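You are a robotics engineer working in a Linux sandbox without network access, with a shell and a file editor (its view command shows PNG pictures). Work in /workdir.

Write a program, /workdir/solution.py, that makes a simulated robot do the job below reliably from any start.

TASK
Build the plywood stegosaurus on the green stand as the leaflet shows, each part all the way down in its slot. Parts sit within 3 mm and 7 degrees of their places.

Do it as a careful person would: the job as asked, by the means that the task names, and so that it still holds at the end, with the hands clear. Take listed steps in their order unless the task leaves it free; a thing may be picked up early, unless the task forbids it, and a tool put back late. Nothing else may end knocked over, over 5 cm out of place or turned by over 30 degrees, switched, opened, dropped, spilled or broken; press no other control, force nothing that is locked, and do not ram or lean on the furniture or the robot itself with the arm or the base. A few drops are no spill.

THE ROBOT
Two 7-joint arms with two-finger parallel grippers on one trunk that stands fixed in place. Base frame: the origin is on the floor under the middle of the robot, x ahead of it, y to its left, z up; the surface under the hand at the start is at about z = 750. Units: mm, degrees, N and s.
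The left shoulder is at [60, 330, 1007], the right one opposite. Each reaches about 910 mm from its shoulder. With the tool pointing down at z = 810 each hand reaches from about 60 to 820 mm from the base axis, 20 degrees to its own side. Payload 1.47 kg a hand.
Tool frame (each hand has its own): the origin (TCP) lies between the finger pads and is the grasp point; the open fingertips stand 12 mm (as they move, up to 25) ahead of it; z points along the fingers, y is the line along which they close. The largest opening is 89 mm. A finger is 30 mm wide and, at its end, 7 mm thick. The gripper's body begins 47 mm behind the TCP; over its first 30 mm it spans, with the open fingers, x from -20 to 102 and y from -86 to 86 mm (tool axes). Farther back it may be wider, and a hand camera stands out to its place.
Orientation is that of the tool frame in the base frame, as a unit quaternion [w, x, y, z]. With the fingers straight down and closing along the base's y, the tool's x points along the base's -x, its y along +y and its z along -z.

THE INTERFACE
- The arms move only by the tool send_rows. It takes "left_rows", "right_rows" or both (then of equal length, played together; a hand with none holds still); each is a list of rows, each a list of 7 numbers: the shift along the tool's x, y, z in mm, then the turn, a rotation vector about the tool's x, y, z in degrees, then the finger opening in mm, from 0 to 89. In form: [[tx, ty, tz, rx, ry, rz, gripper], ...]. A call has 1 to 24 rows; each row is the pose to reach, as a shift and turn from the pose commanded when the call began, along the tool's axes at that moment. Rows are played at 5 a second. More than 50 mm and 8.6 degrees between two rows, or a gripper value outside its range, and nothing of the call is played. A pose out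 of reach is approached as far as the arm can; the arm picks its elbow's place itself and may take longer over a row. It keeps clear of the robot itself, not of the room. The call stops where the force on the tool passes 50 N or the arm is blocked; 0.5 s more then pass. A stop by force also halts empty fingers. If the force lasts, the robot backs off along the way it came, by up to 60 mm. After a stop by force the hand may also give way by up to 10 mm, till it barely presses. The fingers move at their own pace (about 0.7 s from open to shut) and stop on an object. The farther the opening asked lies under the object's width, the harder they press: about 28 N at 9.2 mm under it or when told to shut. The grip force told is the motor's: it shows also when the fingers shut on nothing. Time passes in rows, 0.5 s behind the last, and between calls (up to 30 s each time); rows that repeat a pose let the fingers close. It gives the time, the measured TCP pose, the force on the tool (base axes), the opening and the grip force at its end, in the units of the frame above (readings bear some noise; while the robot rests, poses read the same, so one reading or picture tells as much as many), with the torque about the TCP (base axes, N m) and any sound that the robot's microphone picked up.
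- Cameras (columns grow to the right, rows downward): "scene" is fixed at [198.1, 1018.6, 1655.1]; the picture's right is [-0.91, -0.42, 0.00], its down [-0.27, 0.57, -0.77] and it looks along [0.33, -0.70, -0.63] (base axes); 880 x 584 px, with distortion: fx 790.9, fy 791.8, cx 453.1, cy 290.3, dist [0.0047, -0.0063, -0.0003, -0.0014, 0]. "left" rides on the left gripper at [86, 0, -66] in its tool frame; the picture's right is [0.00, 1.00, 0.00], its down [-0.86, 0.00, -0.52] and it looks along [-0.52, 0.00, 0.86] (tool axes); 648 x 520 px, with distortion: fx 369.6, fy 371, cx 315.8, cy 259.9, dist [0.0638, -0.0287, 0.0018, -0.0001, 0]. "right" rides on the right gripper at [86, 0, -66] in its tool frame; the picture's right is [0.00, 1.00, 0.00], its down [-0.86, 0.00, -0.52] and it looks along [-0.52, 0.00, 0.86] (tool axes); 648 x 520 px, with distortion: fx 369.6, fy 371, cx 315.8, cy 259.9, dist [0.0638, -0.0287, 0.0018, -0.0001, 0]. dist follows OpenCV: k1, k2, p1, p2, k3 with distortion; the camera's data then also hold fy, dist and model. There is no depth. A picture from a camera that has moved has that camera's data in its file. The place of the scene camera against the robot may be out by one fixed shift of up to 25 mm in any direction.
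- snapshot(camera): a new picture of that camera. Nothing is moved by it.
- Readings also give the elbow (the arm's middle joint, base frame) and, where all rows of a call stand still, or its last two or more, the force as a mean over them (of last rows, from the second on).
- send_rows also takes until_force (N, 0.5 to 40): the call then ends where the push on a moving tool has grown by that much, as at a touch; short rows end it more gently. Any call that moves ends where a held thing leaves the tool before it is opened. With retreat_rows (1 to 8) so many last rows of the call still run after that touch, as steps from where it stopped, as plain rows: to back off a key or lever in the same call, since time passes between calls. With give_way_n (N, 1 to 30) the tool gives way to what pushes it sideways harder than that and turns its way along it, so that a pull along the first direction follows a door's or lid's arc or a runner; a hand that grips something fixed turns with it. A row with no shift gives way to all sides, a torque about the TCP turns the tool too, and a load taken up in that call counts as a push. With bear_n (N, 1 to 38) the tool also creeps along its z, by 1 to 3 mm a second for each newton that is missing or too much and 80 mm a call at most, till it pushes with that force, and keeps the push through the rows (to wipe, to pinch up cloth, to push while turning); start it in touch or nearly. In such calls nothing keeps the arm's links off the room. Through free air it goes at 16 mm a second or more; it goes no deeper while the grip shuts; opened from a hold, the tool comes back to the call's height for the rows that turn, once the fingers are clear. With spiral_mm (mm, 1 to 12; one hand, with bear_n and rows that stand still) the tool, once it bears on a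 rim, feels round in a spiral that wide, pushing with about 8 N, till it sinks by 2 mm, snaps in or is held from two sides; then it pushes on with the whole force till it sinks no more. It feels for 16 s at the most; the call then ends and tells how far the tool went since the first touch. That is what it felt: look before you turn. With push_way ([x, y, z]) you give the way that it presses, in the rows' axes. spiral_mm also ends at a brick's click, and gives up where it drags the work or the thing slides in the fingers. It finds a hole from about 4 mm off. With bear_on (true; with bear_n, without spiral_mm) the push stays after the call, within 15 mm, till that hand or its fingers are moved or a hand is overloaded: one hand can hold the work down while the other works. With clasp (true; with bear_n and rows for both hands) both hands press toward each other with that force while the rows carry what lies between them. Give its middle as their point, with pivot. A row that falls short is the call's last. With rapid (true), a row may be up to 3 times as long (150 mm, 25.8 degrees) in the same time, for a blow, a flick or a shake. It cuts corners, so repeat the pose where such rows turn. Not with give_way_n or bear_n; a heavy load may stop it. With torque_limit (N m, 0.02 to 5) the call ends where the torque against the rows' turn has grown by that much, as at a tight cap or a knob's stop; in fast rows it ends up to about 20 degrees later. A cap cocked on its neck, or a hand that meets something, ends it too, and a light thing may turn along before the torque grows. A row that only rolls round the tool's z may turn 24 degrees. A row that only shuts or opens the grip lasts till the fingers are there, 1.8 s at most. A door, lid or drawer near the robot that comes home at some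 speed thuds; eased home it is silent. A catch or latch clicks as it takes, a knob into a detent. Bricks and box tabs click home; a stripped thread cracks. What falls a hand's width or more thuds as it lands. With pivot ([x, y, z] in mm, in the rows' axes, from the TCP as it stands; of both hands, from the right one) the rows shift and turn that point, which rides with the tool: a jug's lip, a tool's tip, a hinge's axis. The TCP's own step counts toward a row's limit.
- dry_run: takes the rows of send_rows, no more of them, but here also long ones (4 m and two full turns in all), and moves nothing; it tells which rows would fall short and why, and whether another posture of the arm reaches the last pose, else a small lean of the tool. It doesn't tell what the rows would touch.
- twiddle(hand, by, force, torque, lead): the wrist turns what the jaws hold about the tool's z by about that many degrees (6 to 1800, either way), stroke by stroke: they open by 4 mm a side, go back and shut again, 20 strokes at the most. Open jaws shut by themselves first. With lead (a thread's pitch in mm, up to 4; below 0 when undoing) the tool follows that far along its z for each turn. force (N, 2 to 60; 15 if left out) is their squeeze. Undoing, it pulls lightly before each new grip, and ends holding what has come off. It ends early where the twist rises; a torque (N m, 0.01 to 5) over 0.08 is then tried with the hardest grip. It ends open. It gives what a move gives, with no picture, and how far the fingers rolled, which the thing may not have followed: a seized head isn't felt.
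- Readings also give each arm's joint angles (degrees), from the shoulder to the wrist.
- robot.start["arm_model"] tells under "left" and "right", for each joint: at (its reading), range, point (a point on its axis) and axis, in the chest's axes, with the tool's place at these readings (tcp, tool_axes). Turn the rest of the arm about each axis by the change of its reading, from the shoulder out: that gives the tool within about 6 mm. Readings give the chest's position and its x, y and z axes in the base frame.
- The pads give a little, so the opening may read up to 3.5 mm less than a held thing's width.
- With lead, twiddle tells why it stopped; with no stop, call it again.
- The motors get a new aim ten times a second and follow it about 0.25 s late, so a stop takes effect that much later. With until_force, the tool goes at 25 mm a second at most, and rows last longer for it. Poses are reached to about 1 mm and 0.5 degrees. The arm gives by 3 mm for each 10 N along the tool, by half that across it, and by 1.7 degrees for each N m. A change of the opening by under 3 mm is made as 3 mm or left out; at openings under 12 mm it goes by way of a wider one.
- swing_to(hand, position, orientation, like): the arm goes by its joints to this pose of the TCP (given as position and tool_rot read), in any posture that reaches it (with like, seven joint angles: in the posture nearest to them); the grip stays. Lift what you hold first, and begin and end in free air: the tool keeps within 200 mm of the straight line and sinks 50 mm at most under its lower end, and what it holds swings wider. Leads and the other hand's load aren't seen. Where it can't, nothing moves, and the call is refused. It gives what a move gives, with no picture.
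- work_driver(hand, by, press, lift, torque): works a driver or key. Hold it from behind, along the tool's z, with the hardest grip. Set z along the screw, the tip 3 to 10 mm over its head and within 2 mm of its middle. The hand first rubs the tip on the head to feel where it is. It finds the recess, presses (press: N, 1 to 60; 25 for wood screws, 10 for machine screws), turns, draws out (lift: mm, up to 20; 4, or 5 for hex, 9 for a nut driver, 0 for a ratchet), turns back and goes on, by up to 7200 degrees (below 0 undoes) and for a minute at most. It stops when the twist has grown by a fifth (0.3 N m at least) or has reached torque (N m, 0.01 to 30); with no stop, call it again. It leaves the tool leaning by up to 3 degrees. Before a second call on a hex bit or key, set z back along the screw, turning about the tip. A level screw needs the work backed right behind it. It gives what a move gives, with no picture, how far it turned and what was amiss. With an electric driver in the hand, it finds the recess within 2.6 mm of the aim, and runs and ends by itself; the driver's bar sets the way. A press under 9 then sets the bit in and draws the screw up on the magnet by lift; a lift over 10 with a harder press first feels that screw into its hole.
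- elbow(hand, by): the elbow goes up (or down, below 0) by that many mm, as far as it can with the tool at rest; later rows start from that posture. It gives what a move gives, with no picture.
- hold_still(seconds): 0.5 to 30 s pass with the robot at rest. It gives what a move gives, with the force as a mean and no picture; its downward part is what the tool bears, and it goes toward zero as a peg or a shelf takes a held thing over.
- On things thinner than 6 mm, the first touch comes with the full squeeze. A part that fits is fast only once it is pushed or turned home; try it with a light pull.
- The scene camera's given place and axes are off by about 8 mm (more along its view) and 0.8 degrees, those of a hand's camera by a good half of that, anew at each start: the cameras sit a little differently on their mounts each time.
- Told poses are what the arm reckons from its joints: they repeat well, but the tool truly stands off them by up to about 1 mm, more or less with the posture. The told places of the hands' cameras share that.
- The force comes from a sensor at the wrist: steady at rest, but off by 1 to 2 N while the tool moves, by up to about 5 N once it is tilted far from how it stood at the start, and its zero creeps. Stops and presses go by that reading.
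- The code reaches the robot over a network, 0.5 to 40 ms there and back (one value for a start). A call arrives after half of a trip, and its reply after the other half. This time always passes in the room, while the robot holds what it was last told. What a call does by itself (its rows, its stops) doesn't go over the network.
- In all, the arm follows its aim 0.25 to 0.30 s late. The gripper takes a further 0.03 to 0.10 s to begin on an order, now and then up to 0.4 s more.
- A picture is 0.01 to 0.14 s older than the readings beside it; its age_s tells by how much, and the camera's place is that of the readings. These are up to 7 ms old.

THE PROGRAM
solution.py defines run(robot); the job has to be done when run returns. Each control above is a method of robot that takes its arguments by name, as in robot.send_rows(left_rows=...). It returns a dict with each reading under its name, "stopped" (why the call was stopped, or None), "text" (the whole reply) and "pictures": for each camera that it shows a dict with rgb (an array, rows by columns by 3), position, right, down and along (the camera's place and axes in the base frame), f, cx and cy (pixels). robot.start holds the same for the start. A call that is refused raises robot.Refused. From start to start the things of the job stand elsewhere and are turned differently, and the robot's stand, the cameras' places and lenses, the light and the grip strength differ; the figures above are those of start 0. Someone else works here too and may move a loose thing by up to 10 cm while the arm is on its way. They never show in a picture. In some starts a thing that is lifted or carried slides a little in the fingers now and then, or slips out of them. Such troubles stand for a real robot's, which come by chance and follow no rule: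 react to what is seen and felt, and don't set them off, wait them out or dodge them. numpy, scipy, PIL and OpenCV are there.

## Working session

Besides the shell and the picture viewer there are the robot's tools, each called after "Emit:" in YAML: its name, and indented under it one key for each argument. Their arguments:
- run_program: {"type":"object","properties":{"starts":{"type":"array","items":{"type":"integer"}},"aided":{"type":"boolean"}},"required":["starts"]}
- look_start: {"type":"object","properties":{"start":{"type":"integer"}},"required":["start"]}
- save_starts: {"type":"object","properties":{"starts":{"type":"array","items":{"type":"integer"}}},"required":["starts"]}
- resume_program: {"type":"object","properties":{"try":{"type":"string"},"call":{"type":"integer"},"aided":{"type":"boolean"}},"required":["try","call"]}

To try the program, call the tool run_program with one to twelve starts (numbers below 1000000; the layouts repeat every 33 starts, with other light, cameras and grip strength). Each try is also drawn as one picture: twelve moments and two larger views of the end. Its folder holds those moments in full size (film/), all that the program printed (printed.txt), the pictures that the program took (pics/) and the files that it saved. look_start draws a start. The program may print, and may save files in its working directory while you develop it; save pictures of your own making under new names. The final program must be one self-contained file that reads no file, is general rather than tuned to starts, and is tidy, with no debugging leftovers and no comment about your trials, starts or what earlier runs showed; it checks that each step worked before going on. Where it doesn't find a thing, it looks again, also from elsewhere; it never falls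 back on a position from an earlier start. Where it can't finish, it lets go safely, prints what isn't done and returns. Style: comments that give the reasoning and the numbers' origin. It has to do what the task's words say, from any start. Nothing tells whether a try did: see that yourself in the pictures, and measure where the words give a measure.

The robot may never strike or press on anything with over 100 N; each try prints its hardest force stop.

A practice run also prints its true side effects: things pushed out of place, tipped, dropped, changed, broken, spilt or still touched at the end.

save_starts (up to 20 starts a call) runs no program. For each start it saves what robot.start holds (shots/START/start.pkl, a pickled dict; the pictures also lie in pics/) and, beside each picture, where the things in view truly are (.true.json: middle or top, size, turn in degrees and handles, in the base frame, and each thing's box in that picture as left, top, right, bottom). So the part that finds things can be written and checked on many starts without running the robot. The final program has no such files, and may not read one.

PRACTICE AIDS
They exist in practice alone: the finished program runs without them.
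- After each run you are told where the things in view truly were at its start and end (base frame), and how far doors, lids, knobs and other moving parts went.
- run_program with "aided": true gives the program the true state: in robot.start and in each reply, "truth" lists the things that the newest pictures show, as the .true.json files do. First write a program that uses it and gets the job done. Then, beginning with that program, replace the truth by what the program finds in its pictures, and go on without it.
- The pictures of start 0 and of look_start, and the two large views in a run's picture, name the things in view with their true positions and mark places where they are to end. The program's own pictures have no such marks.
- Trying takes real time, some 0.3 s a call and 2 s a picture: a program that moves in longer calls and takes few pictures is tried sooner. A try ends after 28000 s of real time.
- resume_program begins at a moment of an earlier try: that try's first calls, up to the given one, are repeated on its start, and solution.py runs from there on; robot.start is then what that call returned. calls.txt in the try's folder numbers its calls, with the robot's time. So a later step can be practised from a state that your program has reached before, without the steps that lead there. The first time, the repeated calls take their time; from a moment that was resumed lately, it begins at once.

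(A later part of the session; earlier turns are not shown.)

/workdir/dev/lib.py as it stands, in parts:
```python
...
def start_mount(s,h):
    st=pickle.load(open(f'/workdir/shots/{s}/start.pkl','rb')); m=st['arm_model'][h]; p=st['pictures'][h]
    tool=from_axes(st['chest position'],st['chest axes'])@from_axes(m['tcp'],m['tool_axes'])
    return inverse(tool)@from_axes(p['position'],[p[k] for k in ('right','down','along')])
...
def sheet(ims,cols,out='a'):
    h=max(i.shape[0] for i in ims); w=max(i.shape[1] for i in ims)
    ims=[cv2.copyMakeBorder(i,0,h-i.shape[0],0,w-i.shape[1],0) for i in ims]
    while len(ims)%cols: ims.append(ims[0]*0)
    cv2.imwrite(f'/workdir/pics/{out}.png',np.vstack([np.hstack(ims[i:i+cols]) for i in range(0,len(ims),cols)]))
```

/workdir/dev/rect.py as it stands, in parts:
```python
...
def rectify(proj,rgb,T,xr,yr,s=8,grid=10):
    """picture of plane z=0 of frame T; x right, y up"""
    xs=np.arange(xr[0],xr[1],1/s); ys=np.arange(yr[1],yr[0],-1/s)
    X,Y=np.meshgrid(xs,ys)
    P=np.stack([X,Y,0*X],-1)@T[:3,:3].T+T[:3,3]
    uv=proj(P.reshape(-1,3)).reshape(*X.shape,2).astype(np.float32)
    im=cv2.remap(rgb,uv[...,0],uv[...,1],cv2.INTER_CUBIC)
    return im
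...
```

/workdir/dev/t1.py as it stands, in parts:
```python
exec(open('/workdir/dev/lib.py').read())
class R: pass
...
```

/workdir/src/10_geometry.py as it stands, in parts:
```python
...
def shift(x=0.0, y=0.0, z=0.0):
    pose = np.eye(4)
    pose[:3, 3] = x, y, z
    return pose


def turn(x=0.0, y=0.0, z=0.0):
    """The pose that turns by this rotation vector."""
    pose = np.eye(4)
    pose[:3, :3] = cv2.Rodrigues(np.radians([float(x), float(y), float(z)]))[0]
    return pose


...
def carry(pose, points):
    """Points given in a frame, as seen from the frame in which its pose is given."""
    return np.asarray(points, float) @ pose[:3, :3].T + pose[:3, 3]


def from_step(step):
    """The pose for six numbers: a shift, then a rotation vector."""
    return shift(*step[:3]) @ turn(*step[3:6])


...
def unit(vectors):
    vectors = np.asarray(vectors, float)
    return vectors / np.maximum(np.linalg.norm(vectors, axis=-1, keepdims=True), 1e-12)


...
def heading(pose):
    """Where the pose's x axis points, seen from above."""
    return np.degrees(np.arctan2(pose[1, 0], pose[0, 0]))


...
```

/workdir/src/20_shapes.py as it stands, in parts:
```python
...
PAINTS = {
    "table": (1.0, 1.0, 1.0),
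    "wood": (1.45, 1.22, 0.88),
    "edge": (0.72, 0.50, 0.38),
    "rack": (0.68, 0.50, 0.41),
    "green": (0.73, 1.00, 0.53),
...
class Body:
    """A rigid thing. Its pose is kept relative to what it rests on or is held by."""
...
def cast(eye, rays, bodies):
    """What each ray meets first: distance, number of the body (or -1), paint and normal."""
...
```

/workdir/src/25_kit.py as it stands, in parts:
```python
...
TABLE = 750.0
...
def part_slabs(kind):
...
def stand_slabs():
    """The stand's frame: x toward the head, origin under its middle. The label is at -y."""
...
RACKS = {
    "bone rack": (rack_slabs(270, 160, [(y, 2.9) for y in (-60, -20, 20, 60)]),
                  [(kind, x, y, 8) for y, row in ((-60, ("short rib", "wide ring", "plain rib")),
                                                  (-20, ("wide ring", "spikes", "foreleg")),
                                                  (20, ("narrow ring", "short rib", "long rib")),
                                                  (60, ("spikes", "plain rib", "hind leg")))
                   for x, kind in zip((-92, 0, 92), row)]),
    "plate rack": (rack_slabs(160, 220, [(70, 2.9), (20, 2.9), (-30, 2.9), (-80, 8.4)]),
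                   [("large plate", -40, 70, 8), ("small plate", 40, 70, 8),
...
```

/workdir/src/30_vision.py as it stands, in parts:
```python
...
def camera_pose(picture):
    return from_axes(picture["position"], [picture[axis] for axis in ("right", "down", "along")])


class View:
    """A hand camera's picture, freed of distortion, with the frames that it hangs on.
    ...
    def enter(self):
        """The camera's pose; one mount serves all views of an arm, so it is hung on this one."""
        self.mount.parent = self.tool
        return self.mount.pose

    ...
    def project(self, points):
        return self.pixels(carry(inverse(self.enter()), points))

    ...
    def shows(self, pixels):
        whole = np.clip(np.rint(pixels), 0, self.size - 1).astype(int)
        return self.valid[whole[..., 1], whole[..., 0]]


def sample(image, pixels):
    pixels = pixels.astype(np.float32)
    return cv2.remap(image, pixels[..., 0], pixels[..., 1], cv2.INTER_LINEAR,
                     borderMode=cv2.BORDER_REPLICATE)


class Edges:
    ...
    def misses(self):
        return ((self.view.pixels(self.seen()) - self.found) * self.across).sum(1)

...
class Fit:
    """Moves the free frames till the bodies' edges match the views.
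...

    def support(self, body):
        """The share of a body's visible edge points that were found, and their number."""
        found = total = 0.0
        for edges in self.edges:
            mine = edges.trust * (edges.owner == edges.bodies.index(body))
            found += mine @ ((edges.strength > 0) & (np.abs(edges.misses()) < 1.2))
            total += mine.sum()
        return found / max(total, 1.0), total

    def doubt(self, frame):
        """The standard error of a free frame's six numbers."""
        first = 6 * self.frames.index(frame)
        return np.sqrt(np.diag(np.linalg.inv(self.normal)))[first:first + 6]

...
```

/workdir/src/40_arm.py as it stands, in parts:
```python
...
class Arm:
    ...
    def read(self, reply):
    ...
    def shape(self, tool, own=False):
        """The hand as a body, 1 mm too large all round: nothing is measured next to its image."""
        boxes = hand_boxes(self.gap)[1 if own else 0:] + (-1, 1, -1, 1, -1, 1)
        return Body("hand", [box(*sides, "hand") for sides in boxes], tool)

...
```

View /workdir/pics/a.png

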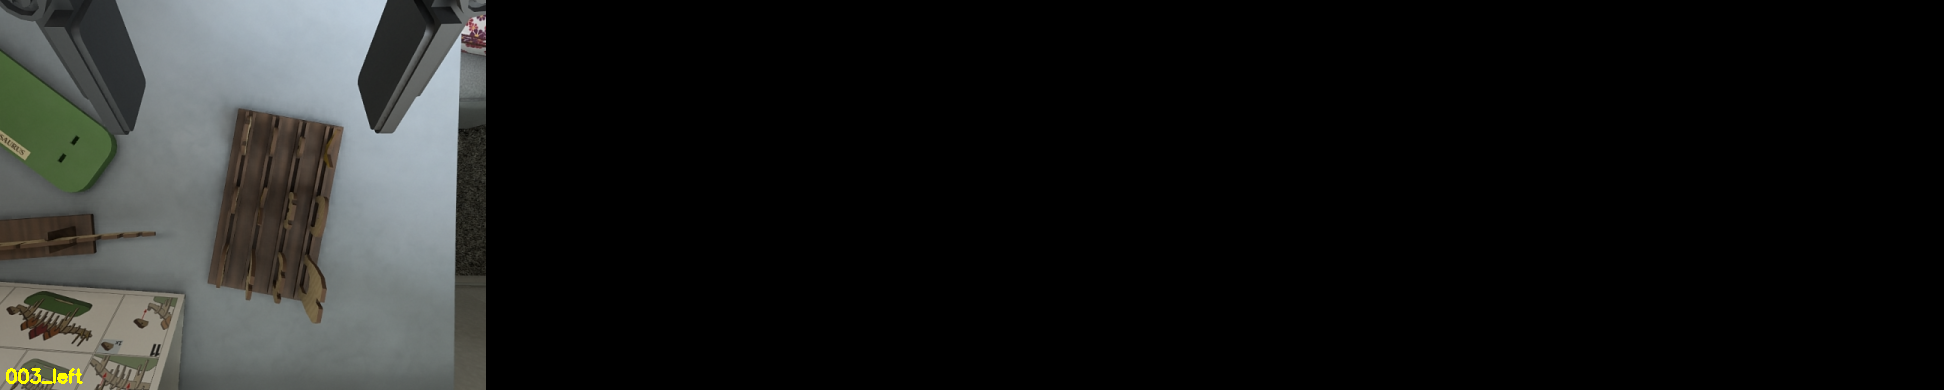

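```bash
cd /workdir && cat > src/50_finding.py <<'EOF'


# ----------------------------------------------------------------------------------------------
# Finding the stand and the racks: footprints on a colour map of the table, then an edge fit
# ----------------------------------------------------------------------------------------------

CELL = 3.0  # mm a cell of the map
MAP_X, MAP_Y = np.arange(220, 960, CELL), np.arange(-600, 760, CELL)  # all that the arms can reach
VIEW_LEEWAY = (0.7, 0.7, 0.7, 0.1, 0.1, 0.1)  # the tool stands off its told pose by up to 1 mm
MOUNT_LEEWAY = (5, 5, 8, 0.6, 0.6, 0.6)


def on_table(mm, degrees):
    """The leeway of something that stands on the table."""
    return mm, mm, 0, 0, 0, degrees


def table_tones(view, points):
    """The colours at these points (rows, columns, 3) against the table's grey, and which are seen."""
    camera = view.enter()
    pixels = view.project(points)
    seen = view.shows(pixels) & ((points - camera[:3, 3]) @ camera[:3, 2] > 50)
    seen[seen] = cast(camera[:3, 3], unit(points[seen] - camera[:3, 3]), view.hands)[1] < 0
    tones = sample(cv2.blur(view.tones(), (3, 3)), np.clip(pixels, -9, 999))
    # The bare table is the palest hue of which there is much, whatever cast the camera has.
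    pale = tones[seen & (np.abs(tones[..., 1:]).max(-1) < 0.8)]
    grey = np.median(pale, 0) if len(pale) else np.zeros(3)
    return tones - grey, seen


def colour_maps(views):
    """How green, how wood coloured and how bare each cell of the table looks, over all views."""
    points = np.dstack([*np.meshgrid(MAP_X, MAP_Y), np.full((len(MAP_Y), len(MAP_X)), TABLE + 10)])
    sums, count = np.zeros((3, *points.shape[:2]), np.float32), np.zeros(points.shape[:2], np.float32)
    for view in views:
        tones, seen = table_tones(view, points)
        green = tones[..., 2] > 0.6
        wooden = (tones[..., 1] > 0.55) & ~green
        sums += np.array([green, wooden, ~green & ~wooden & (tones[..., 0] > -0.9)]) * seen
        count += seen
    return dict(zip(("green", "rack", "table"), sums / np.maximum(count, 1)))


def footprint_matches(body, maps, count=3):
    """The poses at which the body's base is filled with its colour and has bare table all round."""
    base = body.slabs[0]
    colour = maps[list(PAINTS)[base.face]]
    half = int(np.abs(base.outline).max() * 1.42 / CELL) + 6
    best, turned = np.full(colour.shape, -9.0), np.zeros(colour.shape)
    for angle in range(0, 180, 5):
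        outline = base.outline @ turn(z=angle)[:2, :2].T / CELL + half
        inside = cv2.fillPoly(np.zeros((2 * half + 1,) * 2, np.float32), [np.rint(outline).astype(int)], 1)
        rim = cv2.dilate(inside, np.ones((9, 9))) - inside
        score = (cv2.filter2D(colour - 0.5 * maps["table"], -1, inside / inside.sum())
                 + cv2.filter2D(0.5 * maps["table"] - colour, -1, rim / rim.sum()))
        turned[score > best], best = angle, np.maximum(best, score)
    poses = []
    for _ in range(count):
        row, column = np.unravel_index(best.argmax(), best.shape)
        poses.append(shift(MAP_X[column], MAP_Y[row], TABLE) @ turn(z=turned[row, column]))
        cv2.circle(best, (int(column), int(row)), 15, -9.0, -1)
    return poses


def locate(body, load, views, maps, things):
    """Place the stand or a rack, with the parts on it as its load. True if it was found."""
    before, results = body.local, []
    for pose, angle in itertools.product(footprint_matches(body, maps), (0, 180)):
        body.local = pose @ turn(z=angle)
        fit = Fit(views, [body] + load, things, {body: on_table(10, 5)}, (12, 7, 4), spacing=6)
        results.append((fit.matched(tolerance=2.5), body.local))
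        if angle and max(share for share, _ in results) > 0.6:
            break
    share, pose = max(results, key=lambda result: result[0])
    body.local = pose if share > 0.45 else before
    return share > 0.45
EOF
python3 - <<'EOF'
s=open('/workdir/src/30_vision.py').read()
a=s.index("    def support(self"); b=s.index("    def doubt(self")
s=s[:a]+'''    def count(self, body=None, tolerance=1.2):
        """How many edge points (of one body, or of all) were found in place, and how many should be."""
        found = total = 0.0
        for edges in self.edges:
            weight = edges.trust * (edges.owner == edges.bodies.index(body) if body else 1)
            found += weight @ ((edges.strength > 0) & (np.abs(edges.misses()) < tolerance))
            total += weight.sum()
        return found, total

    def matched(self, body=None, tolerance=1.2):
        """The share that was found; a few points alone make a low share."""
        found, total = self.count(body, tolerance)
        return found / (total + 8)

'''+s[b:]
open('/workdir/src/30_vision.py','w').write(s)
EOF
cat > dev/layouts.py <<'EOF'
exec(open('/workdir/dev/lib.py').read())
out={}; ims=[]
for s in range(33):
    st=pickle.load(open(f'/workdir/shots/{s}/start.pkl','rb')); p=st['pictures']['scene']
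    v=View(p,camera_pose(p),Body('m'))
    tr=json.load(open(f'/workdir/shots/{s}/pics/000_scene.true.json'))['things']
    g=lambda n:[t for t in tr if t['name']==n]
    stand=Body('stand',stand_slabs(),local=shift(*g('model stand')[0]['centre'][:2],750)@turn(z=g('model stand')[0]['yaw']))
    racks={n:Body(n,RACKS[n][0]) for n in RACKS}
    load={n:[Body(k,part_slabs(k),racks[n],shift(x,y,z)) for k,x,y,z in RACKS[n][1]] for n in RACKS}
    h=g('hind leg frame')[0]; racks['bone rack'].local=shift(*h['centre'][:2],750)@turn(z=h['yaw'])@shift(-92,-60)
    pl=g('large back plate')+g('small back plate'); racks['plate rack'].local=shift(*np.mean([t['centre'][:2] for t in pl],0),750)@turn(z=pl[0]['yaw'])@shift(0,-20)
    known=[stand,racks['bone rack'],racks['plate rack']]+load['bone rack']+load['plate rack']
    # camera from boxes
    P=[];U=[]
    for t in tr:
        if 'box' in t and t['name']!='model stand': P.append(t['centre']); U.append([(t['box'][0]+t['box'][2])/2,(t['box'][1]+t['box'][3])/2])
    from scipy.optimize import least_squares
    T0=v.tool.local.copy()
    def res(x):
        v.tool.local=T0@from_step(x); return np.r_[(v.project(np.array(P))-U).ravel()/3,x/[20,20,20,1,1,1]]
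    res(least_squares(res,np.zeros(6),loss='soft_l1').x)
    f=Fit([v],known,[],{v.tool:[10,10,10,.5,.5,.5]},(8,5,3,2))
    maps=colour_maps([v])
    ok=locate(racks['holder'],load['holder'],[v],maps,known)
    out[s]={n:b.pose for n,b in [('stand',stand)]+list(racks.items())}
    print(s,round(f.matched(),2),ok,*[f"{n[:5]} {T[0,3]:.0f},{T[1,3]:.0f},{heading(T):.0f} |" for n,T in out[s].items()])
    from rect import rectify
    im=rectify(v.project,v.rgb,shift(0,0,750)@turn(z=-90),(-750,600),(200,1150),0.3)[:,:,::-1].copy()
    for n,b in [('stand',stand)]+list(racks.items()):
        q=carry(b.pose,np.c_[b.slabs[0].outline,0*b.slabs[0].outline[:,0]]); cv2.polylines(im,[np.c_[(750-q[:,1])*.3,(1150-q[:,0])*.3].astype(np.int32)],True,(0,255,255),1)
    cv2.putText(im,str(s),(5,20),0,.6,(0,0,255),2); ims.append(im)
pickle.dump(out,open('/workdir/dev/layouts.pkl','wb')); sheet(ims,6)
EOF
cd dev; time python3 layouts.py
```

```text
0 0.91 True stand 561,109,-54 | bone  674,423,-3 | plate 612,-268,-98 | holde 751,52,-90 |
1 0.91 True stand 502,49,53 | bone  638,416,-11 | plate 561,-288,-87 | holde 685,29,-86 |
2 0.85 True stand 485,121,32 | bone  579,525,-4 | plate 564,-176,-68 | holde 684,177,-88 |
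3 0.9 True stand 550,85,14 | bone  627,424,3 | plate 675,-264,-91 | holde 753,65,-83 |
4 0.81 True stand 610,17,-99 | bone  653,414,1 | plate 628,-271,-76 | holde 740,78,-95 |
5 0.84 True stand 626,183,91 | bone  655,519,3 | plate 657,-166,-81 | holde 747,135,-99 |
6 0.86 True stand 537,118,-39 | bone  660,419,-7 | plate 628,-263,-88 | holde 760,23,-100 |
7 0.91 True stand 501,81,-60 | bone  612,420,5 | plate 609,-237,-80 | holde 696,83,-90 |
8 0.83 True stand 532,19,-105 | bone  617,417,5 | plate 619,-295,-86 | holde 680,46,-88 |
9 0.89 True stand 510,80,109 | bone  613,473,6 | plate 537,-219,-107 | holde 684,67,-87 |
10 0.89 True stand 546,-4,15 | bone  622,408,-1 | plate 668,-219,-89 | holde 756,39,-93 |
11 0.78 True stand 580,79,76 | bone  688,470,-9 | plate 709,-242,-97 | holde 771,92,-86 |
12 0.74 False stand 530,-21,143 | bone  614,425,-5 | plate 623,-287,-105 | holde 0,0,0 |
13 0.72 True stand 487,70,-173 | bone  607,411,1 | plate 625,-291,-85 | holde 695,20,-82 |
14 0.88 True stand 484,34,164 | bone  602,414,2 | plate 585,-249,-106 | holde 682,63,-87 |
15 0.88 True stand 529,124,-87 | bone  625,431,1 | plate 525,-263,-66 | holde 689,64,-78 |
16 0.89 True stand 480,88,-108 | bone  563,473,3 | plate 544,-168,-95 | holde 691,97,-92 |
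17 0.69 False stand 530,22,-142 | bone  651,418,4 | plate 633,-260,-86 | holde 0,0,0 |
18 0.87 True stand 642,249,-109 | bone  706,517,-2 | plate 667,-166,-67 | holde 802,182,-88 |
19 0.78 True stand 538,115,79 | bone  597,432,0 | plate 618,-257,-82 | holde 685,54,-93 |
20 0.86 True stand 494,143,59 | bone  585,413,-4 | plate 614,-290,-58 | holde 686,62,-78 |
21 0.88 True stand 566,3,124 | bone  654,411,-3 | plate 659,-270,-84 | holde 736,79,-90 |
22 0.86 False stand 492,183,173 | bone  635,479,-1 | plate 590,-224,-111 | holde 0,0,0 |
23 0.86 True stand 544,214,-177 | bone  634,517,4 | plate 614,-182,-69 | holde 750,144,-100 |
24 0.85 True stand 491,106,-43 | bone  577,461,3 | plate 617,-184,-87 | holde 694,91,-88 |
25 0.82 False stand 510,31,57 | bone  603,426,5 | plate 624,-249,-86 | holde 0,0,0 |
26 0.84 True stand 532,108,-101 | bone  663,410,2 | plate 635,-220,-97 | holde 734,73,-89 |
27 0.85 True stand 536,72,123 | bone  641,473,-3 | plate 655,-170,-89 | holde 720,86,-98 |
28 0.83 True stand 622,125,-87 | bone  671,479,3 | plate 709,-192,-101 | holde 798,150,-99 |
29 0.76 True stand 596,157,-7 | bone  683,467,1 | plate 643,-219,-80 | holde 792,112,-87 |
30 0.83 True stand 495,71,2 | bone  636,410,-3 | plate 591,-290,-100 | holde 687,63,-88 |
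31 0.91 True stand 531,99,168 | bone  670,422,-5 | plate 674,-241,-90 | holde 723,55,-92 |
32 0.88 True stand 549,27,16 | bone  636,421,-6 | plate 627,-234,-83 | holde 748,54,-94 |
real	0m31.079s
user	0m33.908s
sys	0m0.371s
```

View /workdir/pics/a.png

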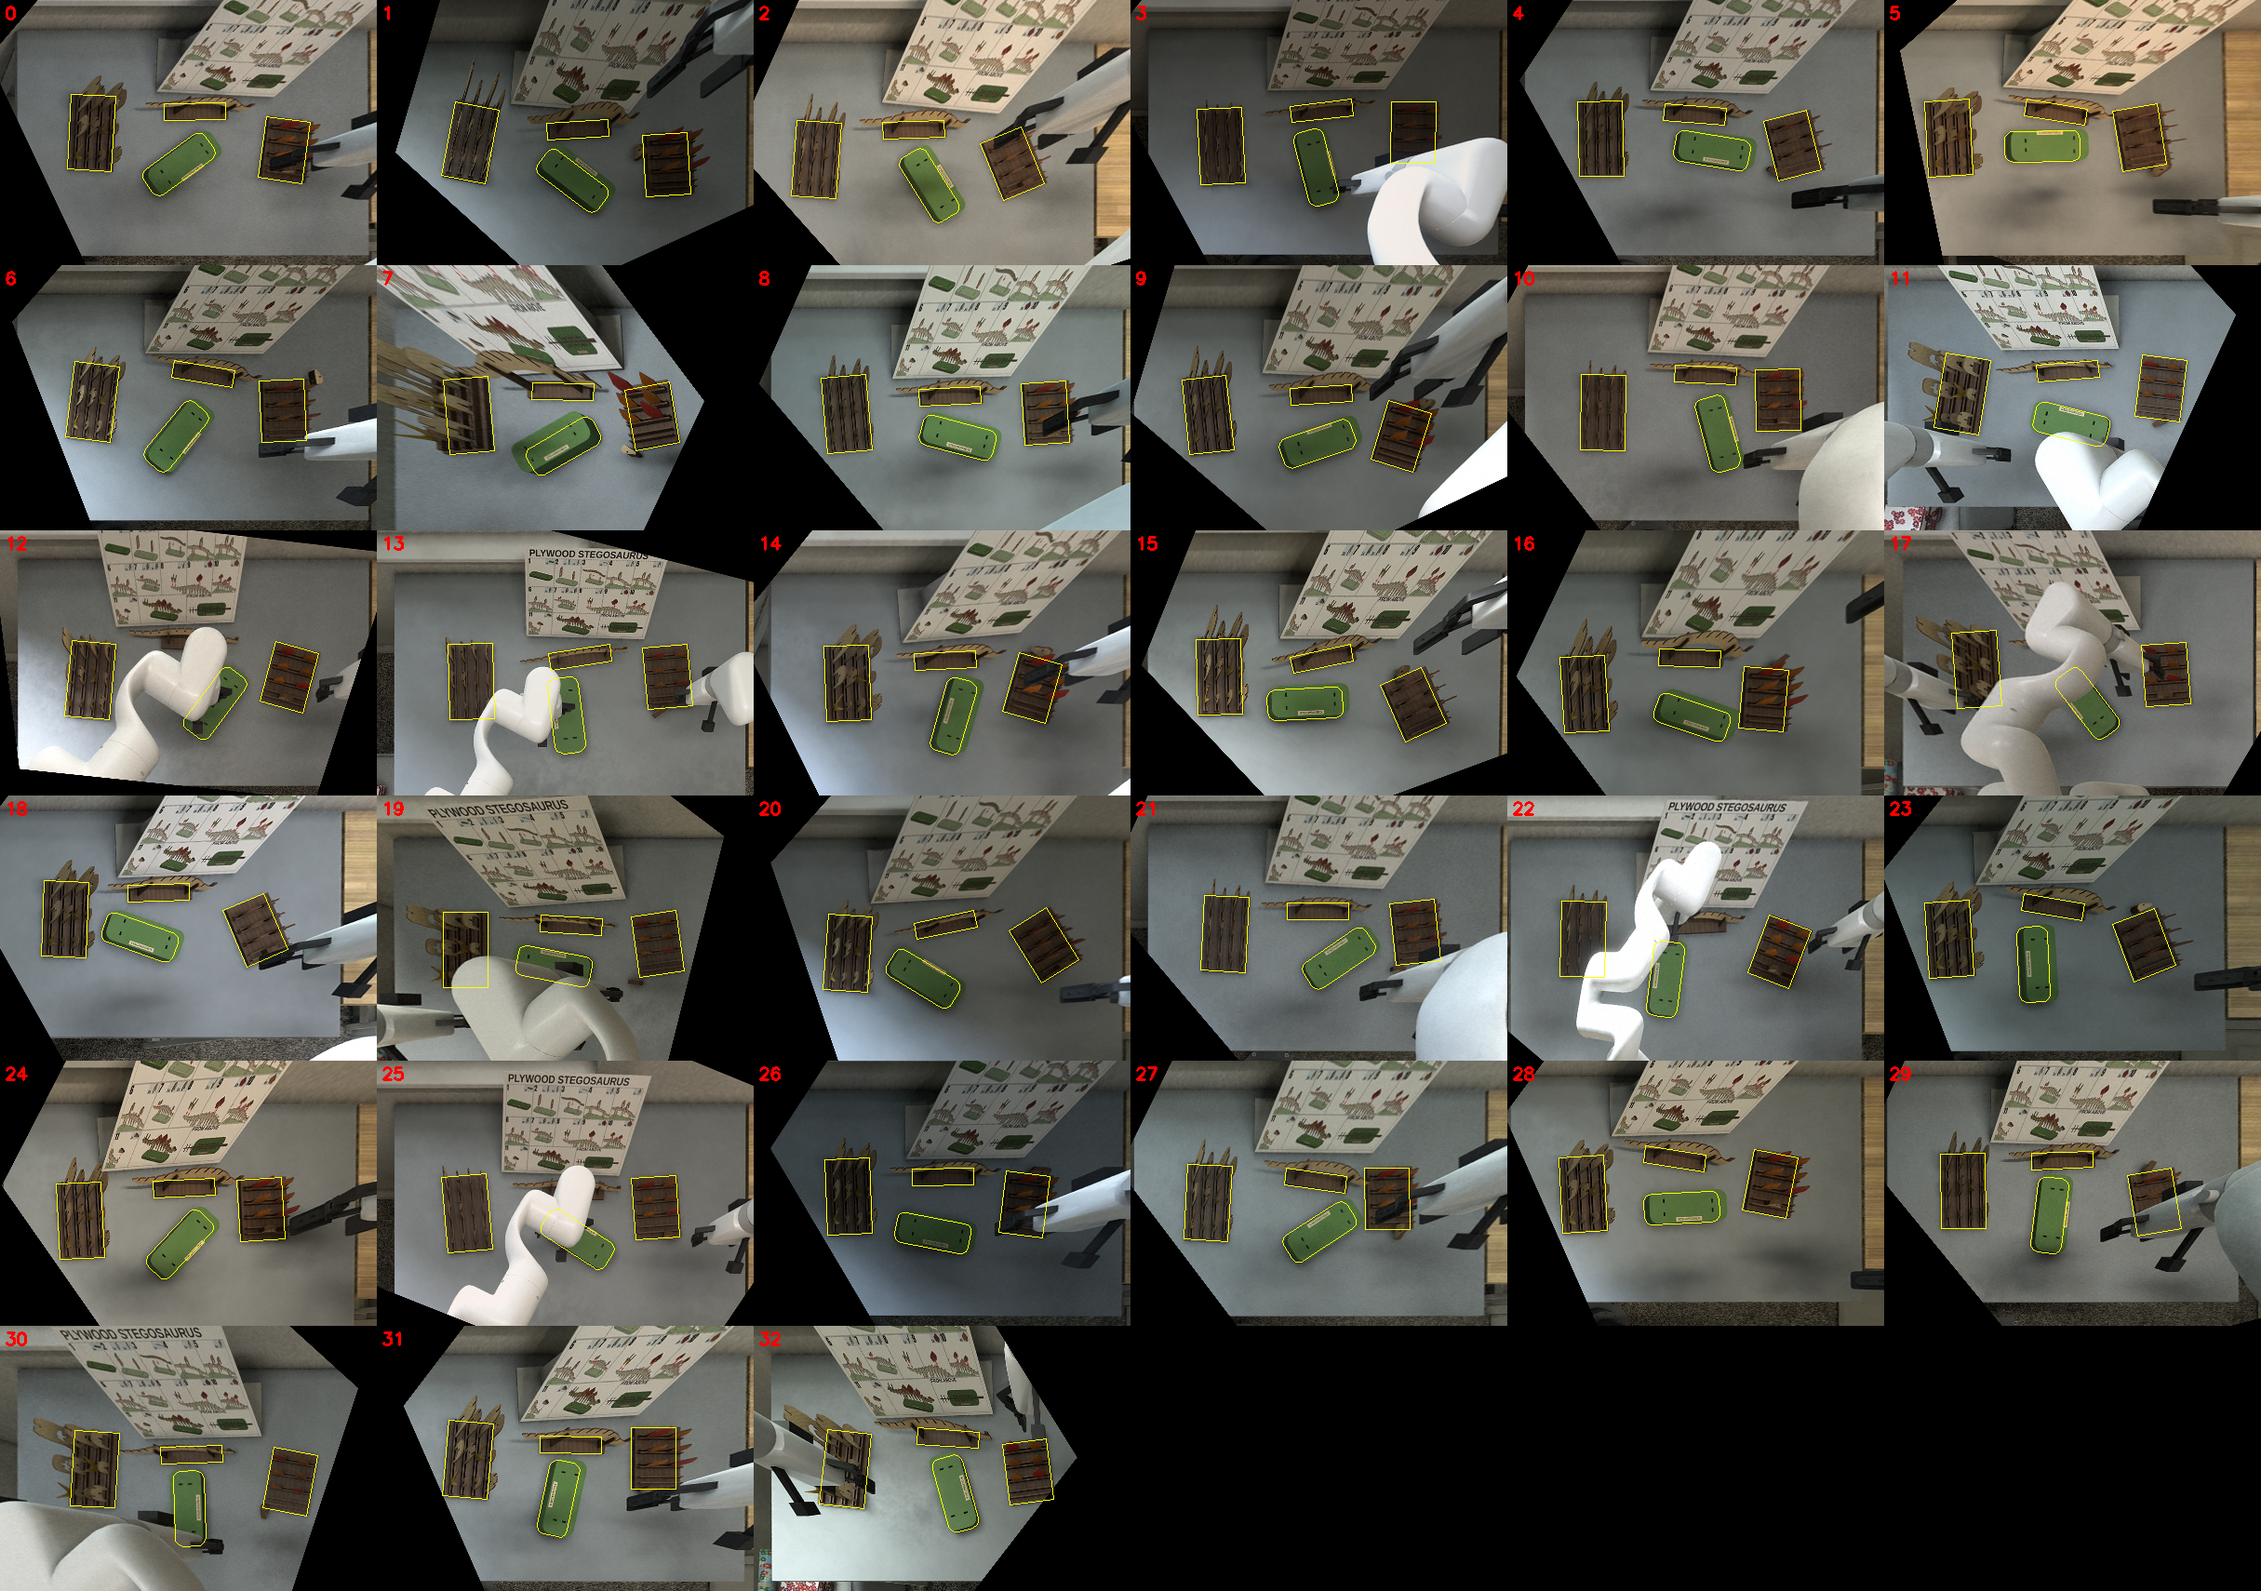

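```bash
cd /workdir && wc -l src/*.py && cat dev/build.sh && cat src/10_geometry.py src/20_shapes.py
```

```text
   75 src/10_geometry.py
  164 src/20_shapes.py
  141 src/25_kit.py
  229 src/30_vision.py
  171 src/40_arm.py
  144 src/45_travel.py
   76 src/50_finding.py
 1000 total
#!/bin/bash
# usage: build.sh [extra files...]
cd /workdir; cat src/[0-9]*.py "$@" > solution.py; python3 -m py_compile solution.py && wc -l solution.py; rm -rf __pycache__
import functools
import itertools

import cv2
import numpy as np
from scipy.spatial.distance import cdist
from scipy.spatial.transform import Rotation

# ----------------------------------------------------------------------------------------------
# Poses: 4 x 4 matrices, in mm and degrees
# ----------------------------------------------------------------------------------------------


def shift(x=0.0, y=0.0, z=0.0):
    pose = np.eye(4)
    pose[:3, 3] = x, y, z
    return pose


def turn(x=0.0, y=0.0, z=0.0):
    """The pose that turns by this rotation vector."""
    pose = np.eye(4)
    pose[:3, :3] = cv2.Rodrigues(np.radians([float(x), float(y), float(z)]))[0]
    return pose


def inverse(pose):
    back = np.eye(4)
    back[:3, :3] = pose[:3, :3].T
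    back[:3, 3] = -pose[:3, :3].T @ pose[:3, 3]
    return back


def carry(pose, points):
    """Points given in a frame, as seen from the frame in which its pose is given."""
    return np.asarray(points, float) @ pose[:3, :3].T + pose[:3, 3]


def from_step(step):
    """The pose for six numbers: a shift, then a rotation vector."""
    return shift(*step[:3]) @ turn(*step[3:6])


def to_step(pose):
    return np.r_[pose[:3, 3], Rotation.from_matrix(pose[:3, :3]).as_rotvec(degrees=True)]


def from_axes(position, axes):
    """The pose with these three axes, which are squared up as they come rounded."""
    left, _, right = np.linalg.svd(np.array(axes, float).T)
    pose = shift(*position)
    pose[:3, :3] = left @ right
    return pose


def unit(vectors):
    vectors = np.asarray(vectors, float)
    return vectors / np.maximum(np.linalg.norm(vectors, axis=-1, keepdims=True), 1e-12)


def wrap(angle):
    return (angle + 180.0) % 360.0 - 180.0


def heading(pose):
    """Where the pose's x axis points, seen from above."""
    return np.degrees(np.arctan2(pose[1, 0], pose[0, 0]))


def distance(a, b):
    """How far two poses are apart, in mm and in degrees."""
    step = to_step(inverse(a) @ b)
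    return np.linalg.norm(step[:3]), np.linalg.norm(step[3:])


# ----------------------------------------------------------------------------------------------
# Shapes: everything on the table is made of flat slabs
# ----------------------------------------------------------------------------------------------

# Colours of level, lit surfaces, as multiples of the grey table top's red, green and blue.
PAINTS = {
    "table": (1.0, 1.0, 1.0),
    "wood": (1.45, 1.22, 0.88),
    "edge": (0.72, 0.50, 0.38),
    "rack": (0.68, 0.50, 0.41),
    "green": (0.73, 1.00, 0.53),
    "label": (1.45, 1.35, 1.05),
    "eye": (0.36, 0.27, 0.21),
    "red": (1.15, 0.34, 0.31),
    "orange": (1.55, 0.84, 0.33),
    "yellow": (1.45, 1.15, 0.44),
    "hand": (0.25, 0.25, 0.25),
}
PAINT = {name: number for number, name in enumerate(PAINTS)}
LOG_PAINTS = np.log(np.array(list(PAINTS.values())))

# A slab's outline lies in the first two axes of its own frame and its thickness along the third.
LEVEL = np.eye(4)  # outline in the body's x and y
UPRIGHT = turn(x=90)  # outline in the body's x and z
ACROSS = turn(z=90) @ turn(x=90)  # outline in the body's y and z


def cross2(a, b):
    return a[..., 0] * b[..., 1] - a[..., 1] * b[..., 0]


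def rectangle(x0, x1, y0, y1):
    return [(x0, y0), (x1, y0), (x1, y1), (x0, y1)]


def mirrored(half):
    """The whole outline of a symmetrical part from its right half."""
    return list(half) + [(-x, z) for x, z in reversed(half) if x != 0]


class Slab:
    """An outline with a thickness. With none it is a mark on a surface: a label, an eye."""

    def __init__(self, outline, low, high, frame, face, side=None):
        outline = np.array(outline, float)
        if cross2(outline, np.roll(outline, -1, 0)).sum() < 0:
            outline = outline[::-1]
        self.outline, self.low, self.high, self.frame = outline, low, high, frame
        self.face, self.side = PAINT[face], PAINT[side or face]
        self.runs = np.roll(outline, -1, 0) - outline
        self.outward = unit(self.runs[:, ::-1] * (1, -1))
        self.least = np.r_[outline.min(0), low] - 0.01
        self.most = np.r_[outline.max(0), high] + 0.01

    def corners(self):
        return carry(self.frame, [(*xy, w) for w in (self.low, self.high) for xy in self.outline])

    def dots(self):
        """Points all over the slab: 4 mm apart along its rims and 8 mm apart on its faces."""
        counts = np.ceil(np.linalg.norm(self.runs, axis=1) / 4).astype(int)
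        rim = [start + run * k / n for start, run, n in zip(self.outline, self.runs, counts)
               for k in range(n)]
        grid = np.mgrid[self.least[0]:self.most[0]:8, self.least[1]:self.most[1]:8].reshape(2, -1).T
        flat = np.vstack([rim, grid[self.covers(grid)]])
        return carry(self.frame, np.vstack([np.c_[flat, np.full(len(flat), w)]
                                            for w in (self.low, self.high)]))

    def edges_facing(self, eye):
        """Both ends of every edge of a face that is turned to the eye (slab's frame)."""
        lit = ((eye[:2] - self.outline) * self.outward).sum(1) > 0
        rims = [np.c_[self.outline, np.full(len(lit), w)] for w in (self.low, self.high)]
        starts, ends = [], []
        for rim, seen in zip(rims, (eye[2] < self.low, eye[2] > self.high)):
            keep = np.full(len(lit), seen) | (lit & (self.high > self.low))
            starts.append(rim[keep])
            ends.append(np.roll(rim, -1, 0)[keep])
        keep = (lit | np.roll(lit, 1)) & (self.high > self.low)
        return np.vstack(starts + [rims[0][keep]]), np.vstack(ends + [rims[1][keep]])

    def covers(self, points):
        """Whether the outline encloses these points."""
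        above = self.outline[:, 1] > points[:, 1:2]
        spans = above != np.roll(above, -1, 1)
        left = cross2(self.runs, points[:, None, :2] - self.outline) * self.runs[:, 1] > 0
        return (spans & left).sum(1) % 2 == 1

    def hit(self, eye, rays):
        """The rays that meet the slab, how far along, the paint and the normal there."""
        rays = np.where(np.abs(rays) < 1e-9, 1e-9, rays)
        a, b = (self.least - eye) / rays, (self.most - eye) / rays
        enter, leave = np.minimum(a, b).max(1), np.maximum(a, b).min(1)
        near = np.flatnonzero((leave > enter) & (leave > 0))
        rays = rays[near]
        far = np.full(len(near), np.inf)
        paint, normal = np.full(len(near), self.face), np.zeros((len(near), 3))
        if len(near) and not self.low <= eye[2] <= self.high:
            upper = eye[2] > self.high
            along = ((self.high if upper else self.low) - eye[2]) / rays[:, 2]
            far = np.where((along > 0) & self.covers(eye + rays * along[:, None]), along, np.inf)
            normal[:, 2] = 1 if upper else -1
        lit = np.flatnonzero(((eye[:2] - self.outline) * self.outward).sum(1) > 0)
        if len(near) and len(lit) and self.high > self.low:
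            offset, flat = self.outline[lit] - eye[:2], rays[:, None, :2]
            slant = cross2(flat, self.runs[lit]) + 1e-12
            along, share = cross2(offset, self.runs[lit]) / slant, cross2(offset, flat) / slant
            depth = eye[2] + along * rays[:, 2:]
            along[(along <= 0) | (share < 0) | (share > 1)
                  | (depth < self.low) | (depth > self.high)] = np.inf
            wall = along.min(1) < far
            far[wall], paint[wall] = along.min(1)[wall], self.side
            normal[wall] = np.c_[self.outward[lit[along.argmin(1)[wall]]], np.zeros(wall.sum())]
        return near, far, paint, normal


def box(x0, x1, y0, y1, z0, z1, paint):
    return Slab(rectangle(x0, x1, y0, y1), z0, z1, LEVEL, paint)


class Body:
    """A rigid thing. Its pose is kept relative to what it rests on or is held by."""

    def __init__(self, name, slabs=(), parent=None, local=np.eye(4)):
        self.name, self.slabs, self.parent, self.local = name, list(slabs), parent, local.copy()

    @property
    def pose(self):
        return self.local if self.parent is None else self.parent.pose @ self.local

    def put(self, pose, parent=None):
        self.parent = parent
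        self.local = pose.copy() if parent is None else inverse(parent.pose) @ pose

    def lineage(self):
        return [self] + (self.parent.lineage() if self.parent else [])

    def corners(self):
        return np.vstack([slab.corners() for slab in self.slabs])

    def dots(self):
        return np.vstack([slab.dots() for slab in self.slabs])

    @property
    def middle(self):
        return carry(self.pose, (self.corners.min(0) + self.corners.max(0)) / 2)


def cast(eye, rays, bodies):
    """What each ray meets first: distance, number of the body (or -1), paint and normal."""
    far, owner = np.full(len(rays), np.inf), np.full(len(rays), -1)
    paint, normal = np.full(len(rays), PAINT["table"]), np.tile([0.0, 0.0, 1.0], (len(rays), 1))
    for number, body in enumerate(bodies):
        pose = body.pose
        for slab in body.slabs:
            frame = pose @ slab.frame
            near, along, colour, facing = slab.hit(carry(inverse(frame), eye), rays @ frame[:3, :3])
            first = along < far[near]
            near = near[first]
            far[near], owner[near], paint[near] = along[first], number, colour[first]
            normal[near] = facing[first] @ frame[:3, :3].T
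    return far, owner, paint, normal
```

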